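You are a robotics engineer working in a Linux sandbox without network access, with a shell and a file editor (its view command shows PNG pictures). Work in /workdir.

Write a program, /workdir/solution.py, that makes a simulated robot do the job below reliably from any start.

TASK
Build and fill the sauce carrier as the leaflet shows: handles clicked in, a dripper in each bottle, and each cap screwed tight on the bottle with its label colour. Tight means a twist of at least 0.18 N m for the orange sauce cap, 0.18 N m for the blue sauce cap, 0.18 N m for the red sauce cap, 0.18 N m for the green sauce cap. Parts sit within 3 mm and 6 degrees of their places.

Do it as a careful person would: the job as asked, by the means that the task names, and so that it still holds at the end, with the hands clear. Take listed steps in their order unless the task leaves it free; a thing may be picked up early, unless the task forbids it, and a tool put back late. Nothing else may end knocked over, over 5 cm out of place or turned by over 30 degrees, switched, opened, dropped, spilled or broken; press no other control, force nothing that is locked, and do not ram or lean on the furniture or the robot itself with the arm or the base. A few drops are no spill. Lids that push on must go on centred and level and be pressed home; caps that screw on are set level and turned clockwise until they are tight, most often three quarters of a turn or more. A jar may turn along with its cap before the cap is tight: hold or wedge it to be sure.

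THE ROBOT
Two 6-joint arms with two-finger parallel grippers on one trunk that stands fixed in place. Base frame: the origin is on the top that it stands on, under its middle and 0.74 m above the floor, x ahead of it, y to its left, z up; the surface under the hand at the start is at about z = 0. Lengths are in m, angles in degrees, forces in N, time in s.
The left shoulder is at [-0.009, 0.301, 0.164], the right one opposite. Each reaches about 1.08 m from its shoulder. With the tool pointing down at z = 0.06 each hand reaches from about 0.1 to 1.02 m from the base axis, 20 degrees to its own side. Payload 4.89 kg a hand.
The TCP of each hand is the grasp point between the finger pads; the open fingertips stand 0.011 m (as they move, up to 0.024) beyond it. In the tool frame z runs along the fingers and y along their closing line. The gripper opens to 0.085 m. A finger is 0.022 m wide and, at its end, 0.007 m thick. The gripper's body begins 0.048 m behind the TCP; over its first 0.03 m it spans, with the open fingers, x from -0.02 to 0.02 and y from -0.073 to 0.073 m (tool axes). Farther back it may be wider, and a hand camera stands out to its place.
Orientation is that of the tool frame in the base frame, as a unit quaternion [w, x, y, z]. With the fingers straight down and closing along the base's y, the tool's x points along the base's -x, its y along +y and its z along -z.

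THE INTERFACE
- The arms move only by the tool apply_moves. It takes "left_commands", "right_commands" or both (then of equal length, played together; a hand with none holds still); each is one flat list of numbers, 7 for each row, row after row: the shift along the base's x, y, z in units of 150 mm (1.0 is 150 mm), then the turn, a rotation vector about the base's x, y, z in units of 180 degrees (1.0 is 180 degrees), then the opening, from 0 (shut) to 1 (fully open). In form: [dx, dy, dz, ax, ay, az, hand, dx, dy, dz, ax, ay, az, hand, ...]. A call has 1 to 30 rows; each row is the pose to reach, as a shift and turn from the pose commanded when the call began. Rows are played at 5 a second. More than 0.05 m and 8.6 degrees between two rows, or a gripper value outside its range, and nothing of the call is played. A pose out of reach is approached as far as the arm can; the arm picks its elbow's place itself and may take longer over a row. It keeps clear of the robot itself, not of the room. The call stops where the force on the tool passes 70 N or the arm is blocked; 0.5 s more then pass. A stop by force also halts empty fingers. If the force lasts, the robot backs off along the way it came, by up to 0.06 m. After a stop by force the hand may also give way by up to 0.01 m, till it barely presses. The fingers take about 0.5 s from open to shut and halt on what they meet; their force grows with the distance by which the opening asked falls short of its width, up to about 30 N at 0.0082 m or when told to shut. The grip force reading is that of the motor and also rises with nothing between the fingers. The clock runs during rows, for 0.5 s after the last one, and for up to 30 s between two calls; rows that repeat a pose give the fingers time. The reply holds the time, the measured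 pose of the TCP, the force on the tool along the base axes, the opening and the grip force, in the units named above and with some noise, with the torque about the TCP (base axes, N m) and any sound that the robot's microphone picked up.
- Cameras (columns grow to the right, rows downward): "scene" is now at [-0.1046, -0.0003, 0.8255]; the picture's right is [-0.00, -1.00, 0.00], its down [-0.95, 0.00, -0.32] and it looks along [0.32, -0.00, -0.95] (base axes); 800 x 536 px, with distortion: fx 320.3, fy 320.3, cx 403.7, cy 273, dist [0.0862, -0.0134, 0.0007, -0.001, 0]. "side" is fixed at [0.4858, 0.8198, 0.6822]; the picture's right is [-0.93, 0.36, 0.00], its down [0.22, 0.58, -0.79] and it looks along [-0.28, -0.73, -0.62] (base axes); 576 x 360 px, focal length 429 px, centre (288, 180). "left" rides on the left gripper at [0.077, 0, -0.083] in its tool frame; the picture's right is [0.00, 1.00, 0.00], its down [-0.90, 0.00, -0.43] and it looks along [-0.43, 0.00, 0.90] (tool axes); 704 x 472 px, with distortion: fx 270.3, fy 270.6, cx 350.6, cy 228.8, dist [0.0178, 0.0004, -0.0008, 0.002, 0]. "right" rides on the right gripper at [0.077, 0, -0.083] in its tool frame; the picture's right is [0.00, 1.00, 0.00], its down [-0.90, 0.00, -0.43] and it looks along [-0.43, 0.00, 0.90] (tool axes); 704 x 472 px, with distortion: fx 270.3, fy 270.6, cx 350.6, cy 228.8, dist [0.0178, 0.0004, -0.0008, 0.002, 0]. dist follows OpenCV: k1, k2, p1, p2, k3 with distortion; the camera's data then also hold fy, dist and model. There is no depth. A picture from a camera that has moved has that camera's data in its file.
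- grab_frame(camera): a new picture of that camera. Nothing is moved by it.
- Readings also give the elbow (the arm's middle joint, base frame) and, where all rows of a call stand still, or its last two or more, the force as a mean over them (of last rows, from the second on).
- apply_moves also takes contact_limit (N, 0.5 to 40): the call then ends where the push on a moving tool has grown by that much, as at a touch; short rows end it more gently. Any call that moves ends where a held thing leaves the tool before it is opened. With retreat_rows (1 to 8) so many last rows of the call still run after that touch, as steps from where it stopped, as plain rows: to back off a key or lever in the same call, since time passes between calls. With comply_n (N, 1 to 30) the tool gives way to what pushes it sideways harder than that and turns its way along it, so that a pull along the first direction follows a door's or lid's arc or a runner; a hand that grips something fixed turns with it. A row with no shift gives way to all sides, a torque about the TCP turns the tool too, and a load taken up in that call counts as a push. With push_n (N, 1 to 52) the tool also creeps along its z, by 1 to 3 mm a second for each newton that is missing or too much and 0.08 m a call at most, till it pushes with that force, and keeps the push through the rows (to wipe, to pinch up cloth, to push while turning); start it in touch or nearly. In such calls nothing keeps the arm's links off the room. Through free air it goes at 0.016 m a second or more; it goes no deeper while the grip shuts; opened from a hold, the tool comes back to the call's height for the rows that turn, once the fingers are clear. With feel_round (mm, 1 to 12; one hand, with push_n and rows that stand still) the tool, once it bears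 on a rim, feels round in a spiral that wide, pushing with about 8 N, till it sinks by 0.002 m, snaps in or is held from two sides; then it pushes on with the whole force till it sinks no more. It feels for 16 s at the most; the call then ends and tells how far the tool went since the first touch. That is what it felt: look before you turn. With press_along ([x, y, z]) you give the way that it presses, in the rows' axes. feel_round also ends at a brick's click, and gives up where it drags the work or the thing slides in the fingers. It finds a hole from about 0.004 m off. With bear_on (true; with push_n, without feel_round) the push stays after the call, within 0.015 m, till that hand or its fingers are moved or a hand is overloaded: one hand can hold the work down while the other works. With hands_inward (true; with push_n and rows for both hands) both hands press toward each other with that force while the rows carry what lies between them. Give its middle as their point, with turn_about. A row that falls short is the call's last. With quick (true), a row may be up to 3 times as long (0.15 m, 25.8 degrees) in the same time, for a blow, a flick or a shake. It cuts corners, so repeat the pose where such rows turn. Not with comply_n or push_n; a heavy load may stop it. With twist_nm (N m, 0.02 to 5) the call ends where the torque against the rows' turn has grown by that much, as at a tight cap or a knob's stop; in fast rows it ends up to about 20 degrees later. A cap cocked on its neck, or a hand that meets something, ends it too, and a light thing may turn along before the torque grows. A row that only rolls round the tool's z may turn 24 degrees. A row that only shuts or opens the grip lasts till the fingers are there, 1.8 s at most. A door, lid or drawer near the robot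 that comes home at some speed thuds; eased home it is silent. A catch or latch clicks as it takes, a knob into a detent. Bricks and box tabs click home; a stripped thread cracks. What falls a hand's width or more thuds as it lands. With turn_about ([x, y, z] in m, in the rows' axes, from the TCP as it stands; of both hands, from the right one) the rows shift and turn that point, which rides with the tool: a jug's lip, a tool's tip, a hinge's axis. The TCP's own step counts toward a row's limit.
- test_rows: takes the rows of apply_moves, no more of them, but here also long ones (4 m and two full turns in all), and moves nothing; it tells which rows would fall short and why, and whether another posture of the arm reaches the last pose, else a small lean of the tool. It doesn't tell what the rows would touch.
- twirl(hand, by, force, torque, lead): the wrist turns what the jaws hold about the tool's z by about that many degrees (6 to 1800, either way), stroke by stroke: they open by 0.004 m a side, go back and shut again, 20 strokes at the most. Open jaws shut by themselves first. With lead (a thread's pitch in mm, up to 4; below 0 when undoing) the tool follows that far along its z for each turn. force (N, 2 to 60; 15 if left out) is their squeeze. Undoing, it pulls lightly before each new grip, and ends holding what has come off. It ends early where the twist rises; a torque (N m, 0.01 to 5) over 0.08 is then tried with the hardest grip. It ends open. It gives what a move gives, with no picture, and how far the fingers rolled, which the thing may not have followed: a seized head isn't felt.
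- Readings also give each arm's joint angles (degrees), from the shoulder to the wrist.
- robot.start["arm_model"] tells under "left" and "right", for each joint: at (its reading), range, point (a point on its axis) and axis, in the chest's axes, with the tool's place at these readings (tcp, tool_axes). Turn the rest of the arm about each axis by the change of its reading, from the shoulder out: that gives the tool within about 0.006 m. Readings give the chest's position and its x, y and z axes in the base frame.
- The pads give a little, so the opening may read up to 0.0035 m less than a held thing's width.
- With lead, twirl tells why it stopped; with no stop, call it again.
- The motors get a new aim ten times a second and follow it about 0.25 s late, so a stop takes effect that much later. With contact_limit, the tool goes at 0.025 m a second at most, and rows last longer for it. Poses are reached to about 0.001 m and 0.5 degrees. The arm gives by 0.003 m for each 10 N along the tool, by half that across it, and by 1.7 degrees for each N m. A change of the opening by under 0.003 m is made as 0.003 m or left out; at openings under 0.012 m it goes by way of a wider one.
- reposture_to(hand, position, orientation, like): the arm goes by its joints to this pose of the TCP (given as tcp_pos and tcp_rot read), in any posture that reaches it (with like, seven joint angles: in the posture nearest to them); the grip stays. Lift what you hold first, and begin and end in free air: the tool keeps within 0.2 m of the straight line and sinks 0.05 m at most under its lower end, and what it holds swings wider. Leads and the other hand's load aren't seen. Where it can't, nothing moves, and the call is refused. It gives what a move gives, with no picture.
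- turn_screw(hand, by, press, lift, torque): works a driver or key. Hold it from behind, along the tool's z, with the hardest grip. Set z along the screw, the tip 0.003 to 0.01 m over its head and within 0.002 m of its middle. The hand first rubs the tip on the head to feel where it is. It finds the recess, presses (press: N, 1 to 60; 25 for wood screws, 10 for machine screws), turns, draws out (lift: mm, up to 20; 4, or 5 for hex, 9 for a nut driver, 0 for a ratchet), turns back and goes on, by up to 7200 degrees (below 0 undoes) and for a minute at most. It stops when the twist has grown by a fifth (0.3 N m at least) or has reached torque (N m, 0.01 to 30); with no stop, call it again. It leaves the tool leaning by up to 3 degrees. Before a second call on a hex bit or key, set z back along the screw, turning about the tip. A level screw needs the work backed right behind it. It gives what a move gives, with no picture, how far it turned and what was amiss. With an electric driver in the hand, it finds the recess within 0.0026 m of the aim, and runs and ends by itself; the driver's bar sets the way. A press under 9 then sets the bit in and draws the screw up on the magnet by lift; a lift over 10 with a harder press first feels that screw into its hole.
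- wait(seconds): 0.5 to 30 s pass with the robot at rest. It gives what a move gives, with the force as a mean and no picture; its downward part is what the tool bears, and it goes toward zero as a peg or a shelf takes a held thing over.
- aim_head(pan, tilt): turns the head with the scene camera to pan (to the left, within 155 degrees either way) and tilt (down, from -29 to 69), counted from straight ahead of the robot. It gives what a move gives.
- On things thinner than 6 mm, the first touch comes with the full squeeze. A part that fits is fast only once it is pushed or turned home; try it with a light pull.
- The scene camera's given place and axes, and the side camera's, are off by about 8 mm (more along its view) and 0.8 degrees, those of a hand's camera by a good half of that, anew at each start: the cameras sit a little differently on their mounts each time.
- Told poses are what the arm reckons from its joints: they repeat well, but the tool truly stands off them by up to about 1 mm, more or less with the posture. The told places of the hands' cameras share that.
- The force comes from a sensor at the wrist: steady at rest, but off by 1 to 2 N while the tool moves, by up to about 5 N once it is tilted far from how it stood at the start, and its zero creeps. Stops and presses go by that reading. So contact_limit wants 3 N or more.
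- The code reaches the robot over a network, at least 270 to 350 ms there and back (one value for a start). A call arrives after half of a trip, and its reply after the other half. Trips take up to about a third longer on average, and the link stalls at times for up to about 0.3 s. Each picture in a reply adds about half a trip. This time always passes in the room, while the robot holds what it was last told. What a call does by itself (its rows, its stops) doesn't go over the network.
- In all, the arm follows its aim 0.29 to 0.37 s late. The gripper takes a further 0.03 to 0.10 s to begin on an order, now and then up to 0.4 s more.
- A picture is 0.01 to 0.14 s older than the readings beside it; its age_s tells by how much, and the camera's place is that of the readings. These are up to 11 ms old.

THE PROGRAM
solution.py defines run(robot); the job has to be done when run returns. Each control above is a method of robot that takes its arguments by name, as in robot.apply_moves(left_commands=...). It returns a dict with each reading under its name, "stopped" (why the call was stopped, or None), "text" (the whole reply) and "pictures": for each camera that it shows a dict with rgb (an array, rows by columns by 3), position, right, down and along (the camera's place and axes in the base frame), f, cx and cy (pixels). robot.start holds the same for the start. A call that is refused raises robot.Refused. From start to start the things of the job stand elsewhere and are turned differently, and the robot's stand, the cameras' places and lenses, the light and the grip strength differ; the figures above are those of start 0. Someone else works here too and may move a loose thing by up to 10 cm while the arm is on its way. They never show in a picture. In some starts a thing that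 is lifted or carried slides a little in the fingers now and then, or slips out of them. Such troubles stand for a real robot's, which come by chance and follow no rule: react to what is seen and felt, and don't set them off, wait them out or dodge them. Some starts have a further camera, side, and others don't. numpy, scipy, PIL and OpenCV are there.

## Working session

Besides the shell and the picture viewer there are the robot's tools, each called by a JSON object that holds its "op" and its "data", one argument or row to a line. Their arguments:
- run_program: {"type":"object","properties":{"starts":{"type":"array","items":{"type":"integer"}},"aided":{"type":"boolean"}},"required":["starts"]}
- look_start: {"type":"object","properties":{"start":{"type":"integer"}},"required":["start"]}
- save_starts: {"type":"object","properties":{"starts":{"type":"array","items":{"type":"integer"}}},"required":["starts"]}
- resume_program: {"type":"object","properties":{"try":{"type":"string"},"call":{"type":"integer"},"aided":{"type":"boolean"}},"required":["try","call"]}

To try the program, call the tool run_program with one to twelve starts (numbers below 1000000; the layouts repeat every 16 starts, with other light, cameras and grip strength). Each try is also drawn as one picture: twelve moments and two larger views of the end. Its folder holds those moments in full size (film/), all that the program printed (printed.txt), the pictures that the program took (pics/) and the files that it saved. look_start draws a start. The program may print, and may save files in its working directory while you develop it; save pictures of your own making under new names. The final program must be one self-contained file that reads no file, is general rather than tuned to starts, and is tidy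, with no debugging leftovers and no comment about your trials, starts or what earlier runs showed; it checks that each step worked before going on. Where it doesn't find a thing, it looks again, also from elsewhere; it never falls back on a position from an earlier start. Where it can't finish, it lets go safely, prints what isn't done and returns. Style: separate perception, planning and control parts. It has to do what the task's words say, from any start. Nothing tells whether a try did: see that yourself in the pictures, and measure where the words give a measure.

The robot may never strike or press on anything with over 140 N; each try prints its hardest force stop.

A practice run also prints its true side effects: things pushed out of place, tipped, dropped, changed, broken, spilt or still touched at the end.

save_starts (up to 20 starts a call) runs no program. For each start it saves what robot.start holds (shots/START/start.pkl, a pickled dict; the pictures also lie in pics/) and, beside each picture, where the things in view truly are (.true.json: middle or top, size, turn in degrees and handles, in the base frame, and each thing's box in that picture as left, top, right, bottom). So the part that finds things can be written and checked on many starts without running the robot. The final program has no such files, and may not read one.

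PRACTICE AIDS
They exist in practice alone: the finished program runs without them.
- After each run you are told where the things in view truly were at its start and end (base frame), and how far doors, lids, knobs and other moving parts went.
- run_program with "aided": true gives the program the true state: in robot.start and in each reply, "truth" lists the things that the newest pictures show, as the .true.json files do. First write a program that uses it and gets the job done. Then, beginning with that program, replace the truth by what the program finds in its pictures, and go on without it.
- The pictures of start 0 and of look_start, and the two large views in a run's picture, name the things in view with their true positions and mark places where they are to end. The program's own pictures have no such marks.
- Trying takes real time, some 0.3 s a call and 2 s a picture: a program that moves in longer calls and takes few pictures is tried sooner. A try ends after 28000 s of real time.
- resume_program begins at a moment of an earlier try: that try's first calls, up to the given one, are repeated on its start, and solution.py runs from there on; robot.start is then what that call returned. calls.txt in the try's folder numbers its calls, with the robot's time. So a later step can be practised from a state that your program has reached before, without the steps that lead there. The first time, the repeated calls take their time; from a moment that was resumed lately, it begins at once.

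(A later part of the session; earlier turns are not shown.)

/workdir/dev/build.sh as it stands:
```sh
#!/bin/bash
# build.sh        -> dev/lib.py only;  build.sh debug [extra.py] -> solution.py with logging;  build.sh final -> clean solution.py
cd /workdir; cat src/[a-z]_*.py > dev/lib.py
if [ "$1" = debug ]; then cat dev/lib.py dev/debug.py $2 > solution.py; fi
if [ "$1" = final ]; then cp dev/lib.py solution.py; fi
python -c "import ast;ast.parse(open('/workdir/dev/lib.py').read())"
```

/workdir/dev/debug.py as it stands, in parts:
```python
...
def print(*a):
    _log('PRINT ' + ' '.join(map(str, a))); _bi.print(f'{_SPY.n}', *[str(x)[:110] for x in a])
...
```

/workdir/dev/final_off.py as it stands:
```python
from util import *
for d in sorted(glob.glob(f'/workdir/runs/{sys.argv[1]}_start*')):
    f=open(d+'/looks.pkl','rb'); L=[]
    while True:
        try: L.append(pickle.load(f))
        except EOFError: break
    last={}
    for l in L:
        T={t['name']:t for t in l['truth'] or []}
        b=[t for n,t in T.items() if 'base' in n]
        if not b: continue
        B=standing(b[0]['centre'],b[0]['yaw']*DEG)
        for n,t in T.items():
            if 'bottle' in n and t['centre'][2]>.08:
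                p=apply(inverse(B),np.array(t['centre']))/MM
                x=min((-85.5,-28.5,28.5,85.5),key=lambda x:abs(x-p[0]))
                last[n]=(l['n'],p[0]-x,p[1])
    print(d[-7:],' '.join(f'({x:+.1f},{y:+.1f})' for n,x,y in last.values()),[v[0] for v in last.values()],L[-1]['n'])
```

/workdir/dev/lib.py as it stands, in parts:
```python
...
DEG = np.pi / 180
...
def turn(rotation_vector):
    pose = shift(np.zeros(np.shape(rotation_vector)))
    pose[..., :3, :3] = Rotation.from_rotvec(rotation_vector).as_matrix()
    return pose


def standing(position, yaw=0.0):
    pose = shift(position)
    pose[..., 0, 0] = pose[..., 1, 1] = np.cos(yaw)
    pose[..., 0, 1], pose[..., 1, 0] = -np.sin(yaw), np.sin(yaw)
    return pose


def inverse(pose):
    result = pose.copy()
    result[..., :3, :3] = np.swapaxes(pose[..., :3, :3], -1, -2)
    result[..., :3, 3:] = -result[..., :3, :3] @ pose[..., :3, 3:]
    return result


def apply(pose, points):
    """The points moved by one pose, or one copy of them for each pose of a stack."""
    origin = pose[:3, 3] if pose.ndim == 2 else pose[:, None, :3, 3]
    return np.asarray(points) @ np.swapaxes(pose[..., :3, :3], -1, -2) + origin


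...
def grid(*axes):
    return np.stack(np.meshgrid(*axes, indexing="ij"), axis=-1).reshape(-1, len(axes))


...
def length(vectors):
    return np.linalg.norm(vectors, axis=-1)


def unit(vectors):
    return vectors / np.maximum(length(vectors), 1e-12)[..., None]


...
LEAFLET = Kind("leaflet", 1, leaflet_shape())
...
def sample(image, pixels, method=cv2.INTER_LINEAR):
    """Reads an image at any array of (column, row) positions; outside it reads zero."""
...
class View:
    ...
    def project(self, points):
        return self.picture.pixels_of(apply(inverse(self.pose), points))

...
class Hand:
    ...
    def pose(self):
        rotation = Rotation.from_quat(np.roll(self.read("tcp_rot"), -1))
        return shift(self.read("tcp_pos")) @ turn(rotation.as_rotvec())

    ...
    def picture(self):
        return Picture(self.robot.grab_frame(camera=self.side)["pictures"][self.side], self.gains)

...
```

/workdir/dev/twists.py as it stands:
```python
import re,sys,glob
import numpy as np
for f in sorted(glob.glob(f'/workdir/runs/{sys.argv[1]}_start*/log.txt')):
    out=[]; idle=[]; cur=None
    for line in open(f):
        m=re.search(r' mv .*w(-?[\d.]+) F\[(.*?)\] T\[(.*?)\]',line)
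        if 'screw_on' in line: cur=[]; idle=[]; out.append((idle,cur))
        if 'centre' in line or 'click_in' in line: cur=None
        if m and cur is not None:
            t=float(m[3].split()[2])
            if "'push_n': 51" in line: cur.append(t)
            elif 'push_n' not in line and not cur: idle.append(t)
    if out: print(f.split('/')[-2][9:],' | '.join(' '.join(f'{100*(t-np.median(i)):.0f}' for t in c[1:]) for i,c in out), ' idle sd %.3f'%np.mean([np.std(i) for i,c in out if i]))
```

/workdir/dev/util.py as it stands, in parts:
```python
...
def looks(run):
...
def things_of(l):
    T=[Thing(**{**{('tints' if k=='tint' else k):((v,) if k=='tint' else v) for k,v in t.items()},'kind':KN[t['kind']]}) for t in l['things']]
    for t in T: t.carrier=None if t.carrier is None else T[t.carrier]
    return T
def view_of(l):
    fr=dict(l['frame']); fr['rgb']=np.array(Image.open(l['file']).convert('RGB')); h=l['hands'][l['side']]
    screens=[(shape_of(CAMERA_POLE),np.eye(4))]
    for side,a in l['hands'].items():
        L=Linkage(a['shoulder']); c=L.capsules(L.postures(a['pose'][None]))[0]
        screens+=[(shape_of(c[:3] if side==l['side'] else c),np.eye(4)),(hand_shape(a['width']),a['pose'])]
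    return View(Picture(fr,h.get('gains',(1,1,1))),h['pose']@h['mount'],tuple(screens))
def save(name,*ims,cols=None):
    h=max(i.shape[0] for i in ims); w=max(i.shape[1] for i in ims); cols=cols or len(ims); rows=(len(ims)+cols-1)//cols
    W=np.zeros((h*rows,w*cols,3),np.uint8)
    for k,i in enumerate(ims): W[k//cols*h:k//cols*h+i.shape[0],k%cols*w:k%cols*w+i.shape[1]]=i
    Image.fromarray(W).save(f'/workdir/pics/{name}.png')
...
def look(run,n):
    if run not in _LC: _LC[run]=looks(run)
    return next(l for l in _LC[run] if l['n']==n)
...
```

```bash
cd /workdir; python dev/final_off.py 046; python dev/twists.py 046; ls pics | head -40
```

```text
tart260 (-0.1,+0.2) (+0.7,+0.1) (+0.2,+0.4) (-0.4,+0.6) [772, 772, 772, 772] 772
tart274 (-0.5,-0.5) (-0.5,+0.5) (+1.5,+0.5) (+1.5,-0.5) [725, 725, 725, 725] 725
tart276 (+0.3,+1.6) (+0.7,+0.1) (+0.2,+0.4) (-1.3,+0.1) [728, 728, 728, 728] 728
tart284 (+0.6,-1.8) (+0.1,+0.4) (-1.0,-0.2) (+0.0,-0.3) [640, 640, 640, 640] 640
tart288 (+1.2,+0.5) (-1.2,-0.1) (-0.2,+0.1) (+0.1,+0.9) [761, 761, 761, 761] 761
tart290 (-0.5,+0.5) (-0.5,+0.5) (-1.5,+0.5) (-0.5,-0.5) [757, 757, 757, 757] 757
tart292 (+0.8,-0.7) (+0.7,-0.4) (-0.7,+0.4) (-0.8,+0.7) [825, 825, 825, 825] 825
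tart304 (+1.3,-0.9) (-0.6,+0.6) (-0.2,+0.1) (-0.5,+0.2) [709, 709, 709, 709] 709
tart306 (+0.5,+0.5) (+0.5,+0.5) (+0.5,+0.5) (+0.5,+0.5) [815, 815, 815, 815] 815
tart308 (-0.1,+0.2) (+0.7,+0.1) (-0.2,-1.0) (-0.3,-1.6) [762, 762, 762, 762] 762
tart320 (+2.6,-0.8) (-0.6,+0.1) (-0.2,+0.6) (+0.3,-0.4) [696, 696, 696, 696] 696
tart324 (+0.4,-0.6) (+0.3,-1.2) (+0.2,+0.4) (-1.3,+0.1) [731, 731, 731, 731] 731
260 21 24 25 | 26 24 | 23 24 22 26 | 20 25 28  idle sd 0.009
274 28 29 | 25 25 | 20 27 33 | 24 26  idle sd 0.007
276 21 19 26 24 14 26 | 22 22 24 20 22 26 | 20 22 28 21 29 | 17 21 29 20 24  idle sd 0.007
284 23 23 25 25 | 19 25 24 | 21 21 19 22 25 | 21 22 22 25 24 25  idle sd 0.011
288 16 13 24 22 22 26 23 26 | 22 20 23 20 25 22 26 | 22 24 21 19 21 20 12 26 | 27 22 24 20 30  idle sd 0.010
290 22 23 24 | 19 23 24 22 17 20 26 25 | 22 23 22 22 22 24 27 26 | 17 23 20 22 23 26 24  idle sd 0.010
292 26 24 26 | 18 26 24 | 20 26 28 | 23 25 30  idle sd 0.008
304 20 25 25 | 25 25 | 26 26 | 24 24  idle sd 0.012
306 22 23 26 22 24 | 20 23 30 18 18 23 27 | 23 26 24 | 21 23 23 22 19 26 28  idle sd 0.013
308 22 24 26 | 21 24 24 | 22 25 28 | 19 23 25  idle sd 0.011
320 27 28 | 21 26 26 | 23 29 26 | 21 30 29  idle sd 0.010
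324 22 22 24 21 23 24 26 29 | 27 29 | 20 19 21 23 21 25 23 23 | 22 21 28 25  idle sd 0.008
a.png
b.png
c.png
lay.png
m0.png
m1.png
v.png
```

View /workdir/runs/046_start284/film.png

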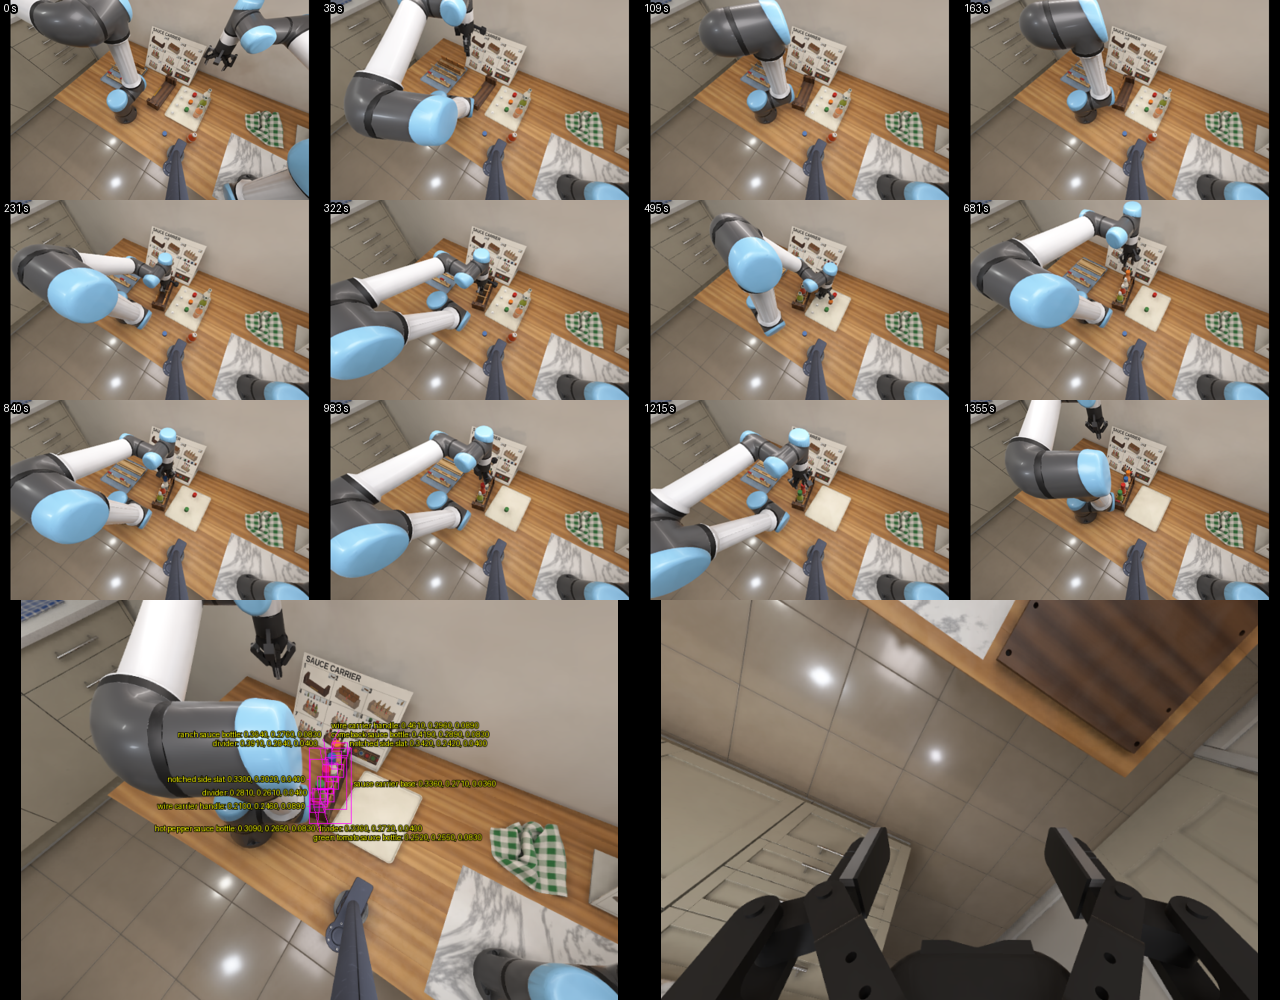

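```bash
cd /workdir && cat > dev/t_leaf.py <<'E'
from util import *
best=[]
for run in ('046_start284','046_start260','045_start264','045_start262','045_start268'):
  for l in looks(run):
    T=[t for t in things_of(l) if t.kind is LEAFLET]
    if not T or not l['file']: continue
    h=l['hands'][l['side']]; cam=h['pose']@h['mount']
    F=T[0].pose@turn(Y*30*DEG)
    pts=apply(F,grid([-.004],np.linspace(-.2,.2,7),np.linspace(.02,.28,5)))
    loc=apply(inverse(cam),pts); px=loc[:,:2]/np.maximum(loc[:,2:],.01)*270
    ok=((abs(px)<[345,225]).all(1)&(loc[:,2]>.02)).mean()
    best.append((ok**3*abs(unit(cam[:3,3]-pts.mean(0))@F[:3,0])/length(cam[:3,3]-pts.mean(0))**2,run,l['n']))
best.sort(reverse=True); ims=[]
for b,run,n in best[:2]:
    l=look(run,n); v=view_of(l); F=[t for t in things_of(l) if t.kind is LEAFLET][0].pose@turn(Y*30*DEG)
    g=grid([0],np.linspace(.23,-.23,1100),np.linspace(.31,-.01,760)).reshape(1100,760,3).transpose(1,0,2)
    ims.append(sample(v.picture.rgb,v.project(apply(F,g.reshape(-1,3))).reshape(760,1100,2),cv2.INTER_CUBIC).clip(0,255).astype(np.uint8)); print(b,run,n)
save('a',*ims,cols=1)
E
cd dev && python -u t_leaf.py
```

```text
8.508558805771163 045_start264 401
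4.693619159279123 046_start284 610
```

View /workdir/pics/a.png

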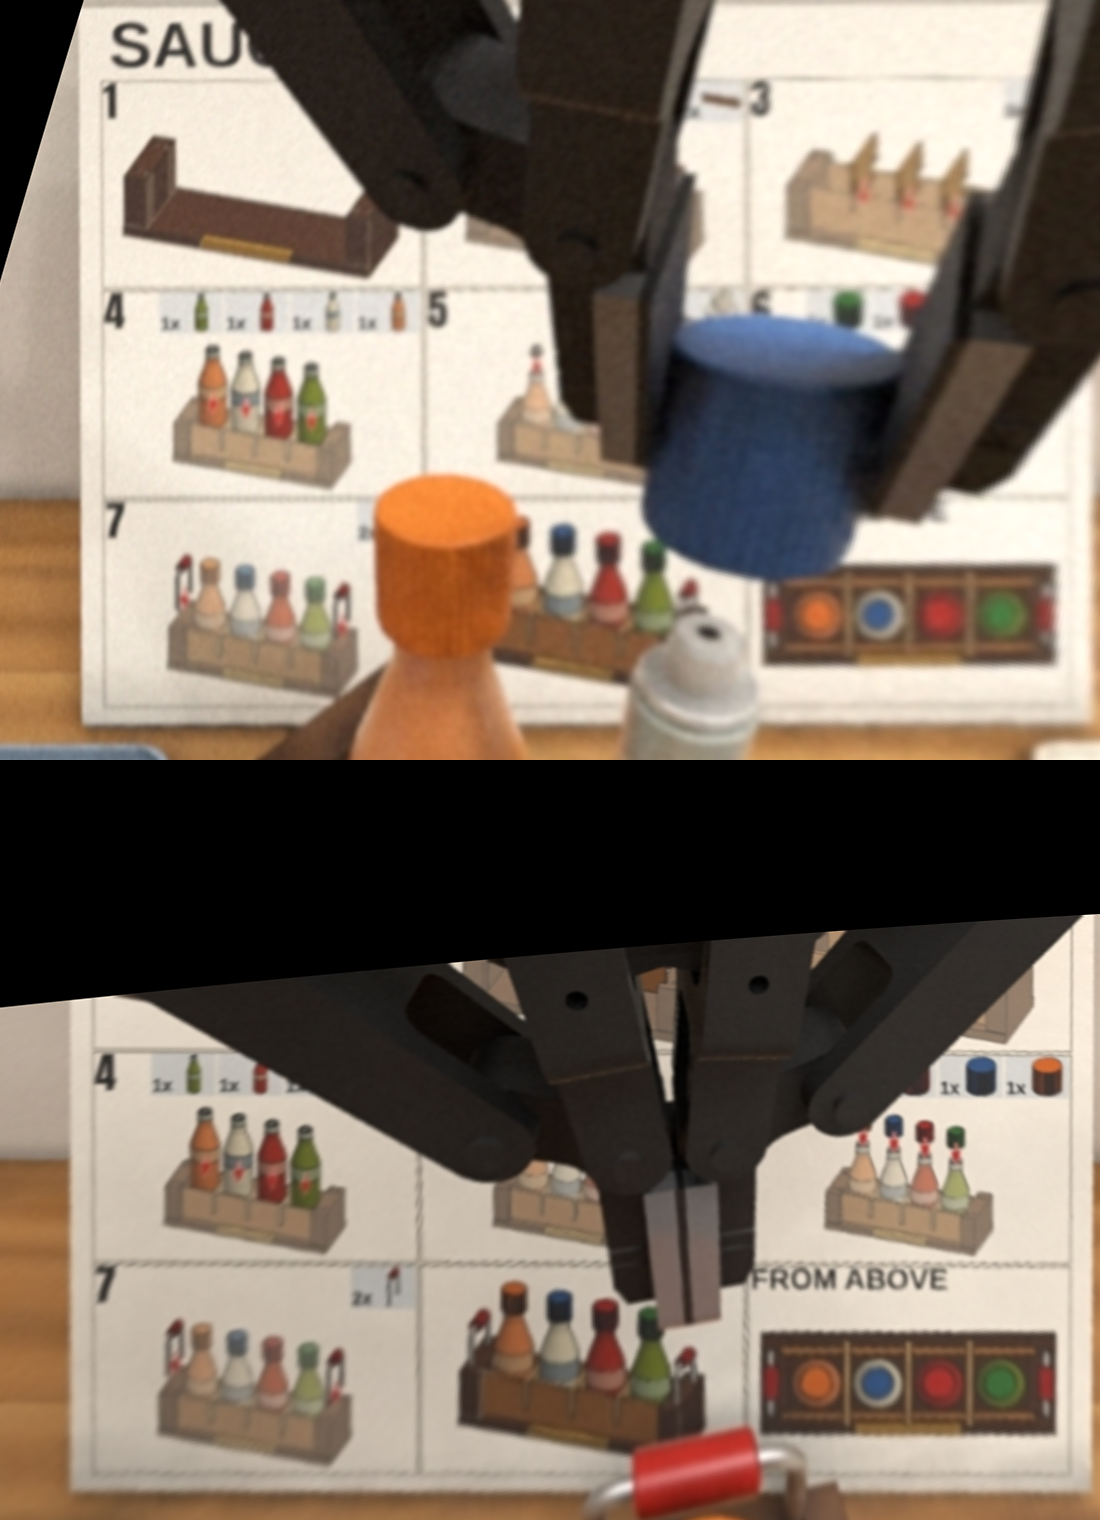

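```bash
cd /workdir && cat dev/final_off.py; cat > dev/t_320.py <<'E'
from util import *
for l in looks(sys.argv[1]):
    T=l['truth'] or []; b=[t for t in T if 'base' in t['name']]; o=[t for t in T if sys.argv[2] in t['name'] and 'bottle' in t['name']]
    if b and o and l['n']>300:
        P=standing(b[0]['centre'],b[0]['yaw']*DEG); print(l['n'],(apply(inverse(P),np.array(o[0]['centre']))*1000).round(1),np.array(b[0]['centre'])*1000,b[0]['yaw'],np.array(o[0]['centre'])*1000,o[0].get('tilt'))
E
cd dev; python -u t_320.py 046_start320 comeback | tail -32; grep -n "centre orange" -A40 ../runs/046_start320/log.txt | grep -v "route\|update" | cut -c1-170 | head -36
```

```text
from util import *
for d in sorted(glob.glob(f'/workdir/runs/{sys.argv[1]}_start*')):
    f=open(d+'/looks.pkl','rb'); L=[]
    while True:
        try: L.append(pickle.load(f))
        except EOFError: break
    last={}
    for l in L:
        T={t['name']:t for t in l['truth'] or []}
        b=[t for n,t in T.items() if 'base' in n]
        if not b: continue
        B=standing(b[0]['centre'],b[0]['yaw']*DEG)
        for n,t in T.items():
            if 'bottle' in n and t['centre'][2]>.08:
                p=apply(inverse(B),np.array(t['centre']))/MM
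                x=min((-85.5,-28.5,28.5,85.5),key=lambda x:abs(x-p[0]))
                last[n]=(l['n'],p[0]-x,p[1])
    print(d[-7:],' '.join(f'({x:+.1f},{y:+.1f})' for n,x,y in last.values()),[v[0] for v in last.values()],L[-1]['n'])
429 [-84.3  -0.9  47. ] [216. -18.  36.] -49.0 [160.  45.  83.] 0
438 [-84.3  -0.9  47. ] [216. -18.  36.] -49.0 [160.  45.  83.] 0
441 [-84.3  -0.9  47. ] [216. -18.  36.] -49.0 [160.  45.  83.] 0
453 [-84.3  -0.9  47. ] [216. -18.  36.] -49.0 [160.  45.  83.] 0
478 [-84.3  -0.9  47. ] [216. -18.  36.] -49.0 [160.  45.  83.] 0
481 [-84.3  -0.9  47. ] [216. -18.  36.] -49.0 [160.  45.  83.] 0
498 [-84.3  -0.9  47. ] [216. -18.  36.] -49.0 [160.  45.  83.] 0
501 [-84.3  -0.9  47. ] [216. -18.  36.] -49.0 [160.  45.  83.] 0
504 [-84.3  -0.9  47. ] [216. -18.  36.] -49.0 [160.  45.  83.] 0
512 [-84.3  -0.9  47. ] [216. -18.  36.] -49.0 [160.  45.  83.] 0
515 [-84.3  -0.9  47. ] [216. -18.  36.] -49.0 [160.  45.  83.] 0
523 [-84.3  -0.9  47. ] [216. -18.  36.] -49.0 [160.  45.  83.] 0
552 [-83.5  -1.6  47. ] [216. -18.  36.] -49.0 [160.  44.  83.] 0
555 [-83.5  -1.6  47. ] [216. -18.  36.] -49.0 [160.  44.  83.] 0
571 [-83.5  -1.6  47. ] [216. -18.  36.] -49.0 [160.  44.  83.] 0
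574 [-83.5  -1.6  47. ] [216. -18.  36.] -49.0 [160.  44.  83.] 0
577 [-83.5  -1.6  47. ] [216. -18.  36.] -49.0 [160.  44.  83.] 0
582 [-83.5  -1.6  47. ] [216. -18.  36.] -49.0 [160.  44.  83.] 0
585 [-83.5  -1.6  47. ] [216. -18.  36.] -49.0 [160.  44.  83.] 0
592 [-83.5  -1.6  47. ] [216. -18.  36.] -49.0 [160.  44.  83.] 0
617 [-83.6  -0.2  47. ] [216. -19.  36.] -49.0 [161.  44.  83.] 0
620 [-83.6  -0.2  47. ] [216. -19.  36.] -49.0 [161.  44.  83.] 0
635 [-83.6  -0.2  47. ] [216. -19.  36.] -49.0 [161.  44.  83.] 0
638 [-83.6  -0.2  47. ] [216. -19.  36.] -49.0 [161.  44.  83.] 0
644 [-83.6  -0.2  47. ] [216. -19.  36.] -49.0 [161.  44.  83.] 0
649 [-83.6  -0.2  47. ] [216. -19.  36.] -49.0 [161.  44.  83.] 0
652 [-83.6  -0.2  47. ] [216. -19.  36.] -49.0 [161.  44.  83.] 0
665 [-83.6  -0.2  47. ] [216. -19.  36.] -49.0 [161.  44.  83.] 0
674 [-82.9  -0.8  47. ] [216. -18.  36.] -49.0 [161.  44.  83.] 0
682 [-82.9  -0.8  47. ] [216. -18.  36.] -49.0 [161.  44.  83.] 0
685 [-82.9  -0.8  47. ] [216. -18.  36.] -49.0 [161.  44.  83.] 0
696 [-82.9  -0.8  47. ] [216. -18.  36.] -49.0 [161.  44.  83.] 0
673:422 953 centre orange cap(-85.5, 0, 146)
674-422 953 stand_before left <orange cap [158.9  45.1 140. ] y-3.8 up1.00 fitted> [ 0. -0. 36.] 0.0437
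677-423 958   mv l n18  p[158.8  44.9 245.7] w44.1 F[-0.1 -0.5  0.3] T[ 0.07 -0.04  0.02] 
679-424 958   closeup True <orange cap [159.2  44.5 140. ] y-3.8 up1.00 fitted> moved[ 0.31 -0.65  0.  ] sup0.80 cpu0.1
680-424 958   closeup True < base [214.5 -18.7   0. ] y-49.1 up1.00 loose> moved[-1.49 -0.34 -0.33] sup0.81 true-est[ 1.5  0.7 -0. ] yaw-49.0 tilt0 cpu0.8
681-424 958 stand_before left <orange cap [159.2  44.5 140. ] y-3.8 up1.00 fitted> [-0.  0. 36.] 0.0437
684-425 964   mv l n14  p[158.9  45.  245.2] w44.1 F[-0.3 -0.9  0.2] T[ 0.13 -0.08  0.02] 
685-426 968   mv l n14  p[159.2  44.5 246. ] w44.1 F[-0.4 -0.2  0.4] T[ 0.03 -0.08  0.  ] 
687-427 968   closeup True <orange cap [159.7  44.5 140. ] y-3.8 up1.00 fitted> moved[0.52 0.06 0.  ] sup0.78 cpu0.1
688-427 968   closeup True < base [215.8 -18.9   0. ] y-49.0 up1.00 loose> moved[ 1.26 -0.25  0.09] sup0.84 true-est[ 0.2  0.9 -0. ] yaw-49.0 tilt0 cpu0.8
689-427 968 find base cap
690-427 968 pick_up <blue cap [ 191.4 -306.3    4. ] y0.0 up1.00 loose> T(left w29.7 lean0 c0.52)
691-427 968 stand_before left <blue cap [ 191.4 -306.3    4. ] y0.0 up1.00 loose> [-0.  -0.  35.7] 0.0437
694-428 974   mv l n11  p[ 191.4 -306.3  109.2] w44.1 F[-0.6 -0.3  0.4] T[ 0.03 -0.1   0.02] 
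696-429 974   closeup True <blue cap [ 191.2 -307.7    4. ] y0.0 up1.00 loose> moved[-0.27 -1.44  0.  ] sup0.80 cpu0.1
697-430 976   mv l n3  p[ 191.8 -308.1   80.4] w44.1 F[ 0.  -0.5  0.6] T[ 0.06 -0.02  0.02] 
698-431 979   mv l n10 {'contact_limit': 6} p[ 190.8 -307.5   40.1] w44.1 F[-0.3 -0.5  0.1] T[ 0.06 -0.06  0.03] 
699-432 981   mv l n1  p[ 190.8 -307.4   39.1] w44.1 F[-0.1 -0.2  0.1] T[ 0.02 -0.05  0.01] 
700-433 982   mv l n1  p[ 191.7 -308.6   40.2] w44.1 F[ 0.  -0.1  0.2] T[ 0.01 -0.02  0.01] 
701-434 983   mv l n1  p[ 191.8 -307.4   40.1] w44.1 F[ 0.1 -0.2  0. ] T[ 0.03 -0.01  0.01] 
702-435 984   mv l n1  p[ 190.9 -307.5   39.1] w44.1 F[ 0.  -0.5  0.2] T[0.08 0.   0.01] 
703-436 986   mv l n2  p[ 190.9 -307.5   39.2] w29.1 F[0.  0.  0.1] T[ 0.03 -0.01  0.01] 
704-437 988   mv l n5  p[ 190.7 -307.4   99.7] w29.1 F[-0.2 -0.8  0. ] T[ 0.1  -0.05  0.  ] 
705-438 988   inhand cap [-0.  0. -0.  0.  0.  0.] sup0.57
707-438 988 insert left blue cap(-28.5, 0, 146) [ 0. -0.  0.]
710-439 992   mv l n8  p[176.1 -92.8 231.6] w29.1 F[ 0.2 -0.5  0.1] T[ 0.07 -0.01 -0.01] 
711-440 994   mv l n4  p[196.8   2.5 224.6] w29.1 F[-0.2 -0.9  0. ] T[ 0.13 -0.07  0.02] 
712-441 994   inhand cap [ 0. -0.  0.  0.  0. -0.] sup0.70
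```

```bash
cd /workdir && cat src/c_kit.py; grep -n -i "start\b\|trial\|earlier\|debug\|TODO\|XXX" dev/lib.py | grep '#\|"""' | head -20; cat dev/lint.py
```

```text
# ======================================================================================
# The kit and the hand
# ======================================================================================

FULLY_OPEN = 0.085
FINGER_PLAY = 0.014


def mirrored(spans_list, axis):
    """The boxes and their mirror images along one axis."""
    flipped = [[(-high, -low) if index == axis else (low, high)
                for index, (low, high) in enumerate(spans)] for spans in spans_list]
    return list(spans_list) + flipped


def base_shape():
    end = [[(119.3, 137.3), (-45, 45), (12, 72)], [(112.1, 119.3), (-26.9, 26.9), (12, 72)]]
    end += mirrored([[(112.1, 119.3), (34.4, 45), (12, 72)]], 1)
    shape = Shape(2.5).boxes([[(-137.3, 137.3), (-48, 48), (0, 12)]] + mirrored(end, 0))
    for hole in grid((-128.4, 128.4), (-28.1, 28.1), [0]):
        shape.rings([(72, 3.5)], shift(hole * MM))
    return shape


def slat_shape():
    teeth = mirrored([[(3.6, 53.4), (-3, 3), (0, 55)], [(60.6, 118), (-3, 3), (0, 55)]], 0)
    return Shape(1.5).boxes([[(-118, 118), (-3, 3), (0, 30)]] + teeth)


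def divider_shape():
    hooks = mirrored([[(34.3, 40), (-2.5, 2.5), (20, 30)]], 0)
    return Shape(1.25).boxes([[(-40, 40), (-2.5, 2.5), (30, 56)],
                              [(-26.5, 26.5), (-2.5, 2.5), (0, 30)]] + hooks)


def handle_shape():
    grip, across = [(-15.4, 7.4), (15.4, 7.4)], shift(66.5 * MM * Z) @ turn(X * 90 * DEG)
    shape = Shape().lathe(grip, across).rings(grip, across)
    wire = np.array([(0, 28.1, 0), (0, 28.1, 55), (0, 26.6, 60.8), (0, 22.4, 65), (0, 16, 66.5)])
    for half in wire, wire * [1, -1, 1]:
        for start, step in zip(half, np.diff(half, axis=0)):
            frame = shift(start * MM) @ turn(-X * np.arctan2(step[1], step[2]))
            shape.lathe([(0, 2.9), (length(step), 2.9)], frame)
    return shape


def bottle_shape():
    profile = [(0, 22.6), (18, 22.6), (42, 21.6), (58, 23.2), (82, 23.2), (100, 17.8),
               (120, 10), (130, 10), (130, 10.9), (142, 10.9)]
    return Shape().lathe(profile).rings([(0, 22.6), (59.3, 23.2), (76.3, 23.2), (142, 10.9), (142, 7.4)])


def dripper_shape():
    profile = [(0, 5.9), (9.2, 6.75), (9.2, 10), (12.2, 10), (12.2, 6.15), (22, 6.05)]
    return Shape(1).lathe(profile).rings([(0, 5.9), (9.2, 10), (12.2, 10), (22, 6.05), (22, 1.7)])


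def cap_shape():
    profile = [(0, 14.65), (30, 14.65)]
    return Shape(1.5).lathe(profile).rings(profile)


def tray_shape(half_x, half_y, racks=()):
    shape = Shape(5).boxes(racks)
    floor = [[(-half_x, half_x), (-half_y, half_y), (0, 4)]]
    rims = mirrored([[(half_x - 4, half_x), (-half_y, half_y), (4, 12)]], 0)
    rims += mirrored([[(-half_x, half_x), (half_y - 4, half_y), (4, 12)]], 1)
    for x, y in (half_x, half_y), (-half_x, -half_y):
        shape.lines([(x, -0.88 * y, 12), (x, 0.88 * y, 12)])
        shape.lines([(-0.9 * x, y, 12), (0.9 * x, y, 12)])
    return shape.boxes(floor + rims, creases=False)


def leaflet_shape():
    """The room that the leaning leaflet takes, with its origin in the middle of its lower edge."""
    return Shape().boxes([[(0, 10), (-225, 225), (0, 305)]], turn(Y * 30 * DEG), creases=False)


@dataclass(frozen=True)
class Pinch:
    """A way to hold a part, in millimetres and degrees.

    The pads meet the part `width` apart, on either side of `point`, and the fingertips reach `bite`
    beyond that point. The hand comes from above and closes along the part's y, unless it is `turned`
    from there. It may lean about its closing line by any of the `leans`, and stand `aside` along its x.
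    With `by_feel`, the fingertips first come to rest on a shoulder of the part, or on the ground beside it.
    """
    point: tuple
    width: float
    bite: float
    leans: tuple
    turned: tuple = (0, 0, 0)
    aside: float = 0.0
    by_feel: bool = False

    @property
    def opening(self):
        return min(max(self.width, 12) * MM + FINGER_PLAY, FULLY_OPEN)


@dataclass(eq=False)
class Kind:
    """What things of one sort have in common.

    `skin` lists points of the surface (mm) that show one of the `colours`, and `tints` tell
    the sauces apart. `rests` are the turns (degrees) from upright in which it can lie, rising, and
    `spins` the turns about its own z that change nothing. Things that are hard to spot are first
    sought on their `tray`, which may have `sockets` for them (x, y in mm, yaw in degrees). A thing
    counts as seen with `least_in_sight` of its outline in sight, and `least_support` (upright, lying)
    of that on edges. Where its ends are alike in outline, `hole` tells which has a dark hole (0 below,
    1 above) and the radius of the rim round it (mm). The first of the `pinches` is the one to fit it
    with; the others, the surest first, serve to stand it up.
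    """
    name: str
    count: int
    shape: Shape
    colours: tuple = ()
    skin: np.ndarray = None
    tints: tuple = ()
    rests: tuple = ((0, 0, 0),)
    spins: tuple = (0, 180)
    tray: "Kind" = None
    sockets: tuple = ()
    viewing_distance: float = 0.24
    least_in_sight: float = 0.6
    least_support: tuple = ()
    hole: tuple = ()
    pinches: tuple = ()

    @property
    def is_round(self):
        return len(self.spins) > 2

    @property
    def sight(self):
        """How far a camera can make out such a thing."""
        return 2.2 * self.viewing_distance

    @cached_property
    def resting_poses(self):
        """One pose for each way of lying, on a floor at z = 0 with the middle over the origin."""
        turns = turn(np.array(self.rests) * DEG) @ shift(-self.shape.middle)
        return shift(-apply(turns, self.shape.corners).min(axis=1) * Z) @ turns


def band(radius, *heights):
    return np.vstack([circle(6) * radius + Z * height for height in heights])


ANY_SPIN = tuple(range(0, 360, 15))
END_TO_END, TOP_TO_BOTTOM = (0, 0, -90), (90, 0, 0)
SAUCES = ("orange", "blue", "red", "green")
RACKS = [[(50.4, 132), (-126, 126), (4, 16)], [(-12, 12), (-121, 121), (4, 16)],
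         [(-95, -64.5), (-110, 110), (4, 20)]]
TRAY_FLOOR = 4 * MM
SOCKET_LEANS = (0, 3, -3, 6, -6, 9, -9)
CAP_WIDTH = 29.7 * MM
LOOSE, HELD, FITTED = "loose", "held", "fitted"

LEAFLET = Kind("leaflet", 1, leaflet_shape())
BLUE_TRAY = Kind("blue tray", 1, tray_shape(147.5, 133, RACKS), ("slate",),
                 grid((-125, -40, 30), np.linspace(-110, 110, 6), [4]), spins=(0,), least_support=(0.58,))
WHITE_TRAY = Kind("white tray", 1, tray_shape(149, 120.5), ("white",),
                  grid(np.linspace(-130, 130, 5), np.linspace(-105, 105, 4), [4]),
                  least_in_sight=0.7, least_support=(0.68,))
BASE = Kind("base", 1, base_shape(), ("walnut",),
            np.r_[grid((-90, -30, 30, 90), (-20, 20), [12]), grid((-128, 128), (-40, 0, 40), [72])],
            least_in_sight=0.45, least_support=(0.58,),
            pinches=(Pinch((124.7, 0, 60), 25.2, 14, (0, 15), END_TO_END),))
SLAT = Kind("slat", 2, slat_shape(), ("wood",), grid((-105, -80, -30, 30, 80, 105), [0], (35, 54)),
            rests=((0, 0, 0), (90, 0, 0)), tray=BLUE_TRAY, sockets=((62, 0, 90), (120, 0, 90)),
            least_in_sight=0.45, least_support=(0.45, 0.55),
            pinches=(Pinch((0, 0, 44), 6, 12, (0, 15, 30)),
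                     *(Pinch((0, 0, 27.5), 55, 1.2, (0,), (roll, 0, 0), aside, by_feel=True)
                       for aside in (76, 104) for roll in (90, -90))))
DIVIDER = Kind("divider", 3, divider_shape(), ("wood",), grid((-30, -10, 10, 30), [0], (36, 55)),
               rests=((0, 0, 0), (90, 0, 0)), tray=BLUE_TRAY,
               sockets=((0, -88, 90), (0, 0, 90), (0, 88, 90)),
               least_in_sight=0.45, least_support=(0.52, 0.6),
               pinches=(Pinch((0, 0, 47), 5, 10, (0, 15, 30)),
                        Pinch((0, 0, 34), 80, 0.7, (90,), END_TO_END, by_feel=True),
                        Pinch((0, 0, 34), 80, -3.2, (70, 110), END_TO_END, by_feel=True)))
HANDLE = Kind("handle", 2, handle_shape(), ("red",),
              apply(turn(X * 90 * DEG), band(4, -11, 11)) + 66.5 * Z,
              rests=((0, 0, 0), (0, 86, 0)), tray=BLUE_TRAY, sockets=((-80, -60, 0), (-80, 60, 0)),
              least_support=(0.48, 0.45),
              pinches=(Pinch((0, 0, 52), 62, 9, (0, 15, 30, 45, 60)), Pinch((0, 0, 44), 62, 1, (70,)),
                       Pinch((0, 0, 42), 62, -1.8, (55,)), Pinch((0, 0, 66.5), 14.8, 3, (80, 90, 100), TOP_TO_BOTTOM),
                       Pinch((0, 28.1, 40), 5.8, 2, (70, 85, 100))))
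BOTTLE = Kind("bottle", 4, bottle_shape(), ("orange", "white", "red", "green"),
              np.r_[band(16, 15), band(16, 92), band(11, 106)],
              tints=((0.33, 0.36), (0.06, 0.13), (0.78, 0.5), (0.02, 0.48)),
              rests=((0, 0, 0), (0, 90, 0)), spins=ANY_SPIN, least_in_sight=0.7, least_support=(0.48, 0.5),
              pinches=(Pinch((0, 0, 135), 22.4, 13, (0, 15, 30)),
                       Pinch((0, 0, 66), 46.4, 14, (30, 45, 60, 90, 115)),
                       Pinch((0, 0, 70), 46.4, 6, (45, 60, 90, 115)), Pinch((0, 0, 14), 45.2, 7, (70, 90, 115))))
DRIPPER = Kind("dripper", 4, dripper_shape(), ("white",), np.r_[band(8, 12), band(4.5, 22)],
               rests=((0, 0, 0), (0, 70, 0), (0, 110, 0)), spins=ANY_SPIN,
               tray=WHITE_TRAY, viewing_distance=0.14, least_in_sight=0.8, least_support=(0.36, 0.42), hole=(1, 4),
               pinches=(Pinch((0, 0, 18), 12.5, 6.2, (0,), by_feel=True),
                        Pinch((0, 0, 10.7), 20.2, 3, (35, 60, 90, 120)),
                        *(Pinch((0, 0, 10.8), width, 3, (35, 60, 90, 120, 145), (skew, 0, 0), aside=6)
                          for skew, width in ((0, 20.2), (30, 21.5), (-30, 21.5), (62, 24.8), (-62, 24.8)))))
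CAP = Kind("cap", 4, cap_shape(), SAUCES, np.r_[band(10, 8), band(10, 28)],
           tints=((0.46, 0.54), (-0.3, -0.32), (1.0, 0.17), (-0.32, 0.38)),
           rests=((0, 0, 0), (0, 90, 0)), spins=ANY_SPIN, least_in_sight=0.7, least_support=(0.6, 0.71),
           pinches=(Pinch((0, 0, 20), 29.7, 8, (0, 15, 30, 45, 60)),))
TRAYS = (BLUE_TRAY, WHITE_TRAY)
PLATES = (SLAT, DIVIDER)
FIXTURES = TRAYS + (BASE,)
PARTS = (BOTTLE, CAP, HANDLE, SLAT, DIVIDER, DRIPPER)
KINDS = FIXTURES + PARTS


@dataclass(eq=False)
class Thing:
    """One thing, as last seen.

    `extent` tells how much outline that sighting rested on, and `tints` holds the tints of all
    sightings. A thing that sits in a socket or a seat has a `carrier`, and goes along with it.
    """
    kind: Kind
    pose: np.ndarray
    tints: tuple = ()
    support: float = 0.0
    extent: float = 0.0
    sauce: str = ""
    doubted: bool = False
    state: str = LOOSE
    carrier: "Thing" = None

    @property
    def middle(self):
        return apply(self.pose, self.kind.shape.middle)

    @property
    def top(self):
        return apply(self.pose, self.kind.shape.bounds.high * Z)

    @property
    def corners(self):
        return apply(self.pose, self.kind.shape.corners)

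    def distance(self, points):
        return self.kind.shape.distance(apply(inverse(self.pose), points))

    def overlaps(self, other):
        return any(a.distance(apply(b.pose, b.kind.shape.cores)).min() < -MM
                   for a, b in ((self, other), (other, self)))


def fingertip(width):
    """How far the fingertips stand beyond the TCP at this opening."""
    return -0.0328 + np.sqrt(0.0572 ** 2 - (width / 2 - 0.0057) ** 2)


def hand_shape(width):
    """The fingers, their links and the palm in the tool frame."""
    gap, tip = width / 2 / MM, fingertip(width) / MM
    finger = [[(-11, 11), (gap, gap + 7), (tip - 37.5, tip)],
              [(-7.5, 7.5), (gap + 7, gap + 13), (tip - 37.5, tip - 6)],
              [(-14, 14), (gap, gap + 32), (tip - 55, tip - 37.5)],
              [(-19, 19), (max(gap * 0.6, 5), 72), (-90, tip - 55)]]
    return Shape(50).boxes(mirrored(finger, 1) + [[(-20, 20), (-45, 45), (-90, -54)]])


def open_fingers():
    """The edges of the fully open fingers that a hand's camera sees."""
    shape = Shape(1.5)
    for chain in ([(10.54, 49.82, -25), (10.62, 49.75, -10)],
                  [(10.81, 49.48, -1), (10.74, 49.45, 6)],
                  [(10.05, 48.91, 8.63), (10.05, 42.74, 8.57)],
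                  [(6, 42.85, 10.9), (-6, 42.85, 10.9)],
                  [(-11.28, 42.98, 5), (-11.48, 43.07, -25)],
                  [(9.17, 28.03, -50.98), (8.88, 19.59, -60.48)],
                  [(11.22, 74.8, -46.08), (11.88, 74.36, -38.16)],
                  [(8.18, 65.77, -34.24), (8.33, 60.65, -32.52)]):
        shape.lines(chain).lines(np.array(chain) * [1, -1, 1])
    return shape


OPEN_FINGERS = open_fingers()
CAMERA_HOUSINGS = Shape().boxes([[(60, 98), (-21, 21), (-120, -78)], [(-55, -33), (-20, 20), (-125, -80)]],
                                creases=False)
SIDES = ("left", "right")
OTHER = {"left": "right", "right": "left"}
918:    """The first few poses that put the points at least `gap` from where the earlier ones do."""
1468:        """The postures to go through from start to goal within a range of headings, or None if no way is free.
import ast,re,collections
s=open('/workdir/dev/lib.py').read(); t=ast.parse(s)
used=collections.Counter()
for n in ast.walk(t):
    if isinstance(n,ast.Name) and isinstance(n.ctx,ast.Load): used[n.id]+=1
    if isinstance(n,ast.Attribute) and isinstance(n.ctx,ast.Load): used[n.attr]+=1
for n in ast.walk(t):
    names=[]
    if isinstance(n,(ast.FunctionDef,ast.ClassDef)): names=[n.name]
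    if isinstance(n,ast.Name) and isinstance(n.ctx,ast.Store): names=[n.id]
    if isinstance(n,ast.Attribute) and isinstance(n.ctx,ast.Store): names=[n.attr]
    if isinstance(n,ast.arg): names=[n.arg]
    if isinstance(n,(ast.Import,ast.ImportFrom)): names=[a.asname or a.name for a in n.names]
    for x in names:
        if not used[x] and x!='_' and not x.startswith('__'): print('unused',x,n.lineno)
for f in ast.walk(t):
    if isinstance(f,ast.FunctionDef):
        ld={n.id for n in ast.walk(f) if isinstance(n,ast.Name) and isinstance(n.ctx,ast.Load)}
        st={n.id for n in ast.walk(f) if isinstance(n,ast.Name) and isinstance(n.ctx,ast.Store)}|{a.arg for a in f.args.args}
        for x in st-ld-{'_','self'}: print('unused local',f.name,x)
for i,l in enumerate(s.splitlines(),1):
    if len(l)>120: print('long',i,len(l),l.strip()[:60])
print(len(s.splitlines()),'lines')
```

```bash
cd /workdir && dev/build.sh final && python dev/lint.py && cp solution.py dev/solution_047.py && grep -c "_log\|pickle\|truth" solution.py
```

```text
2700 lines
0
```

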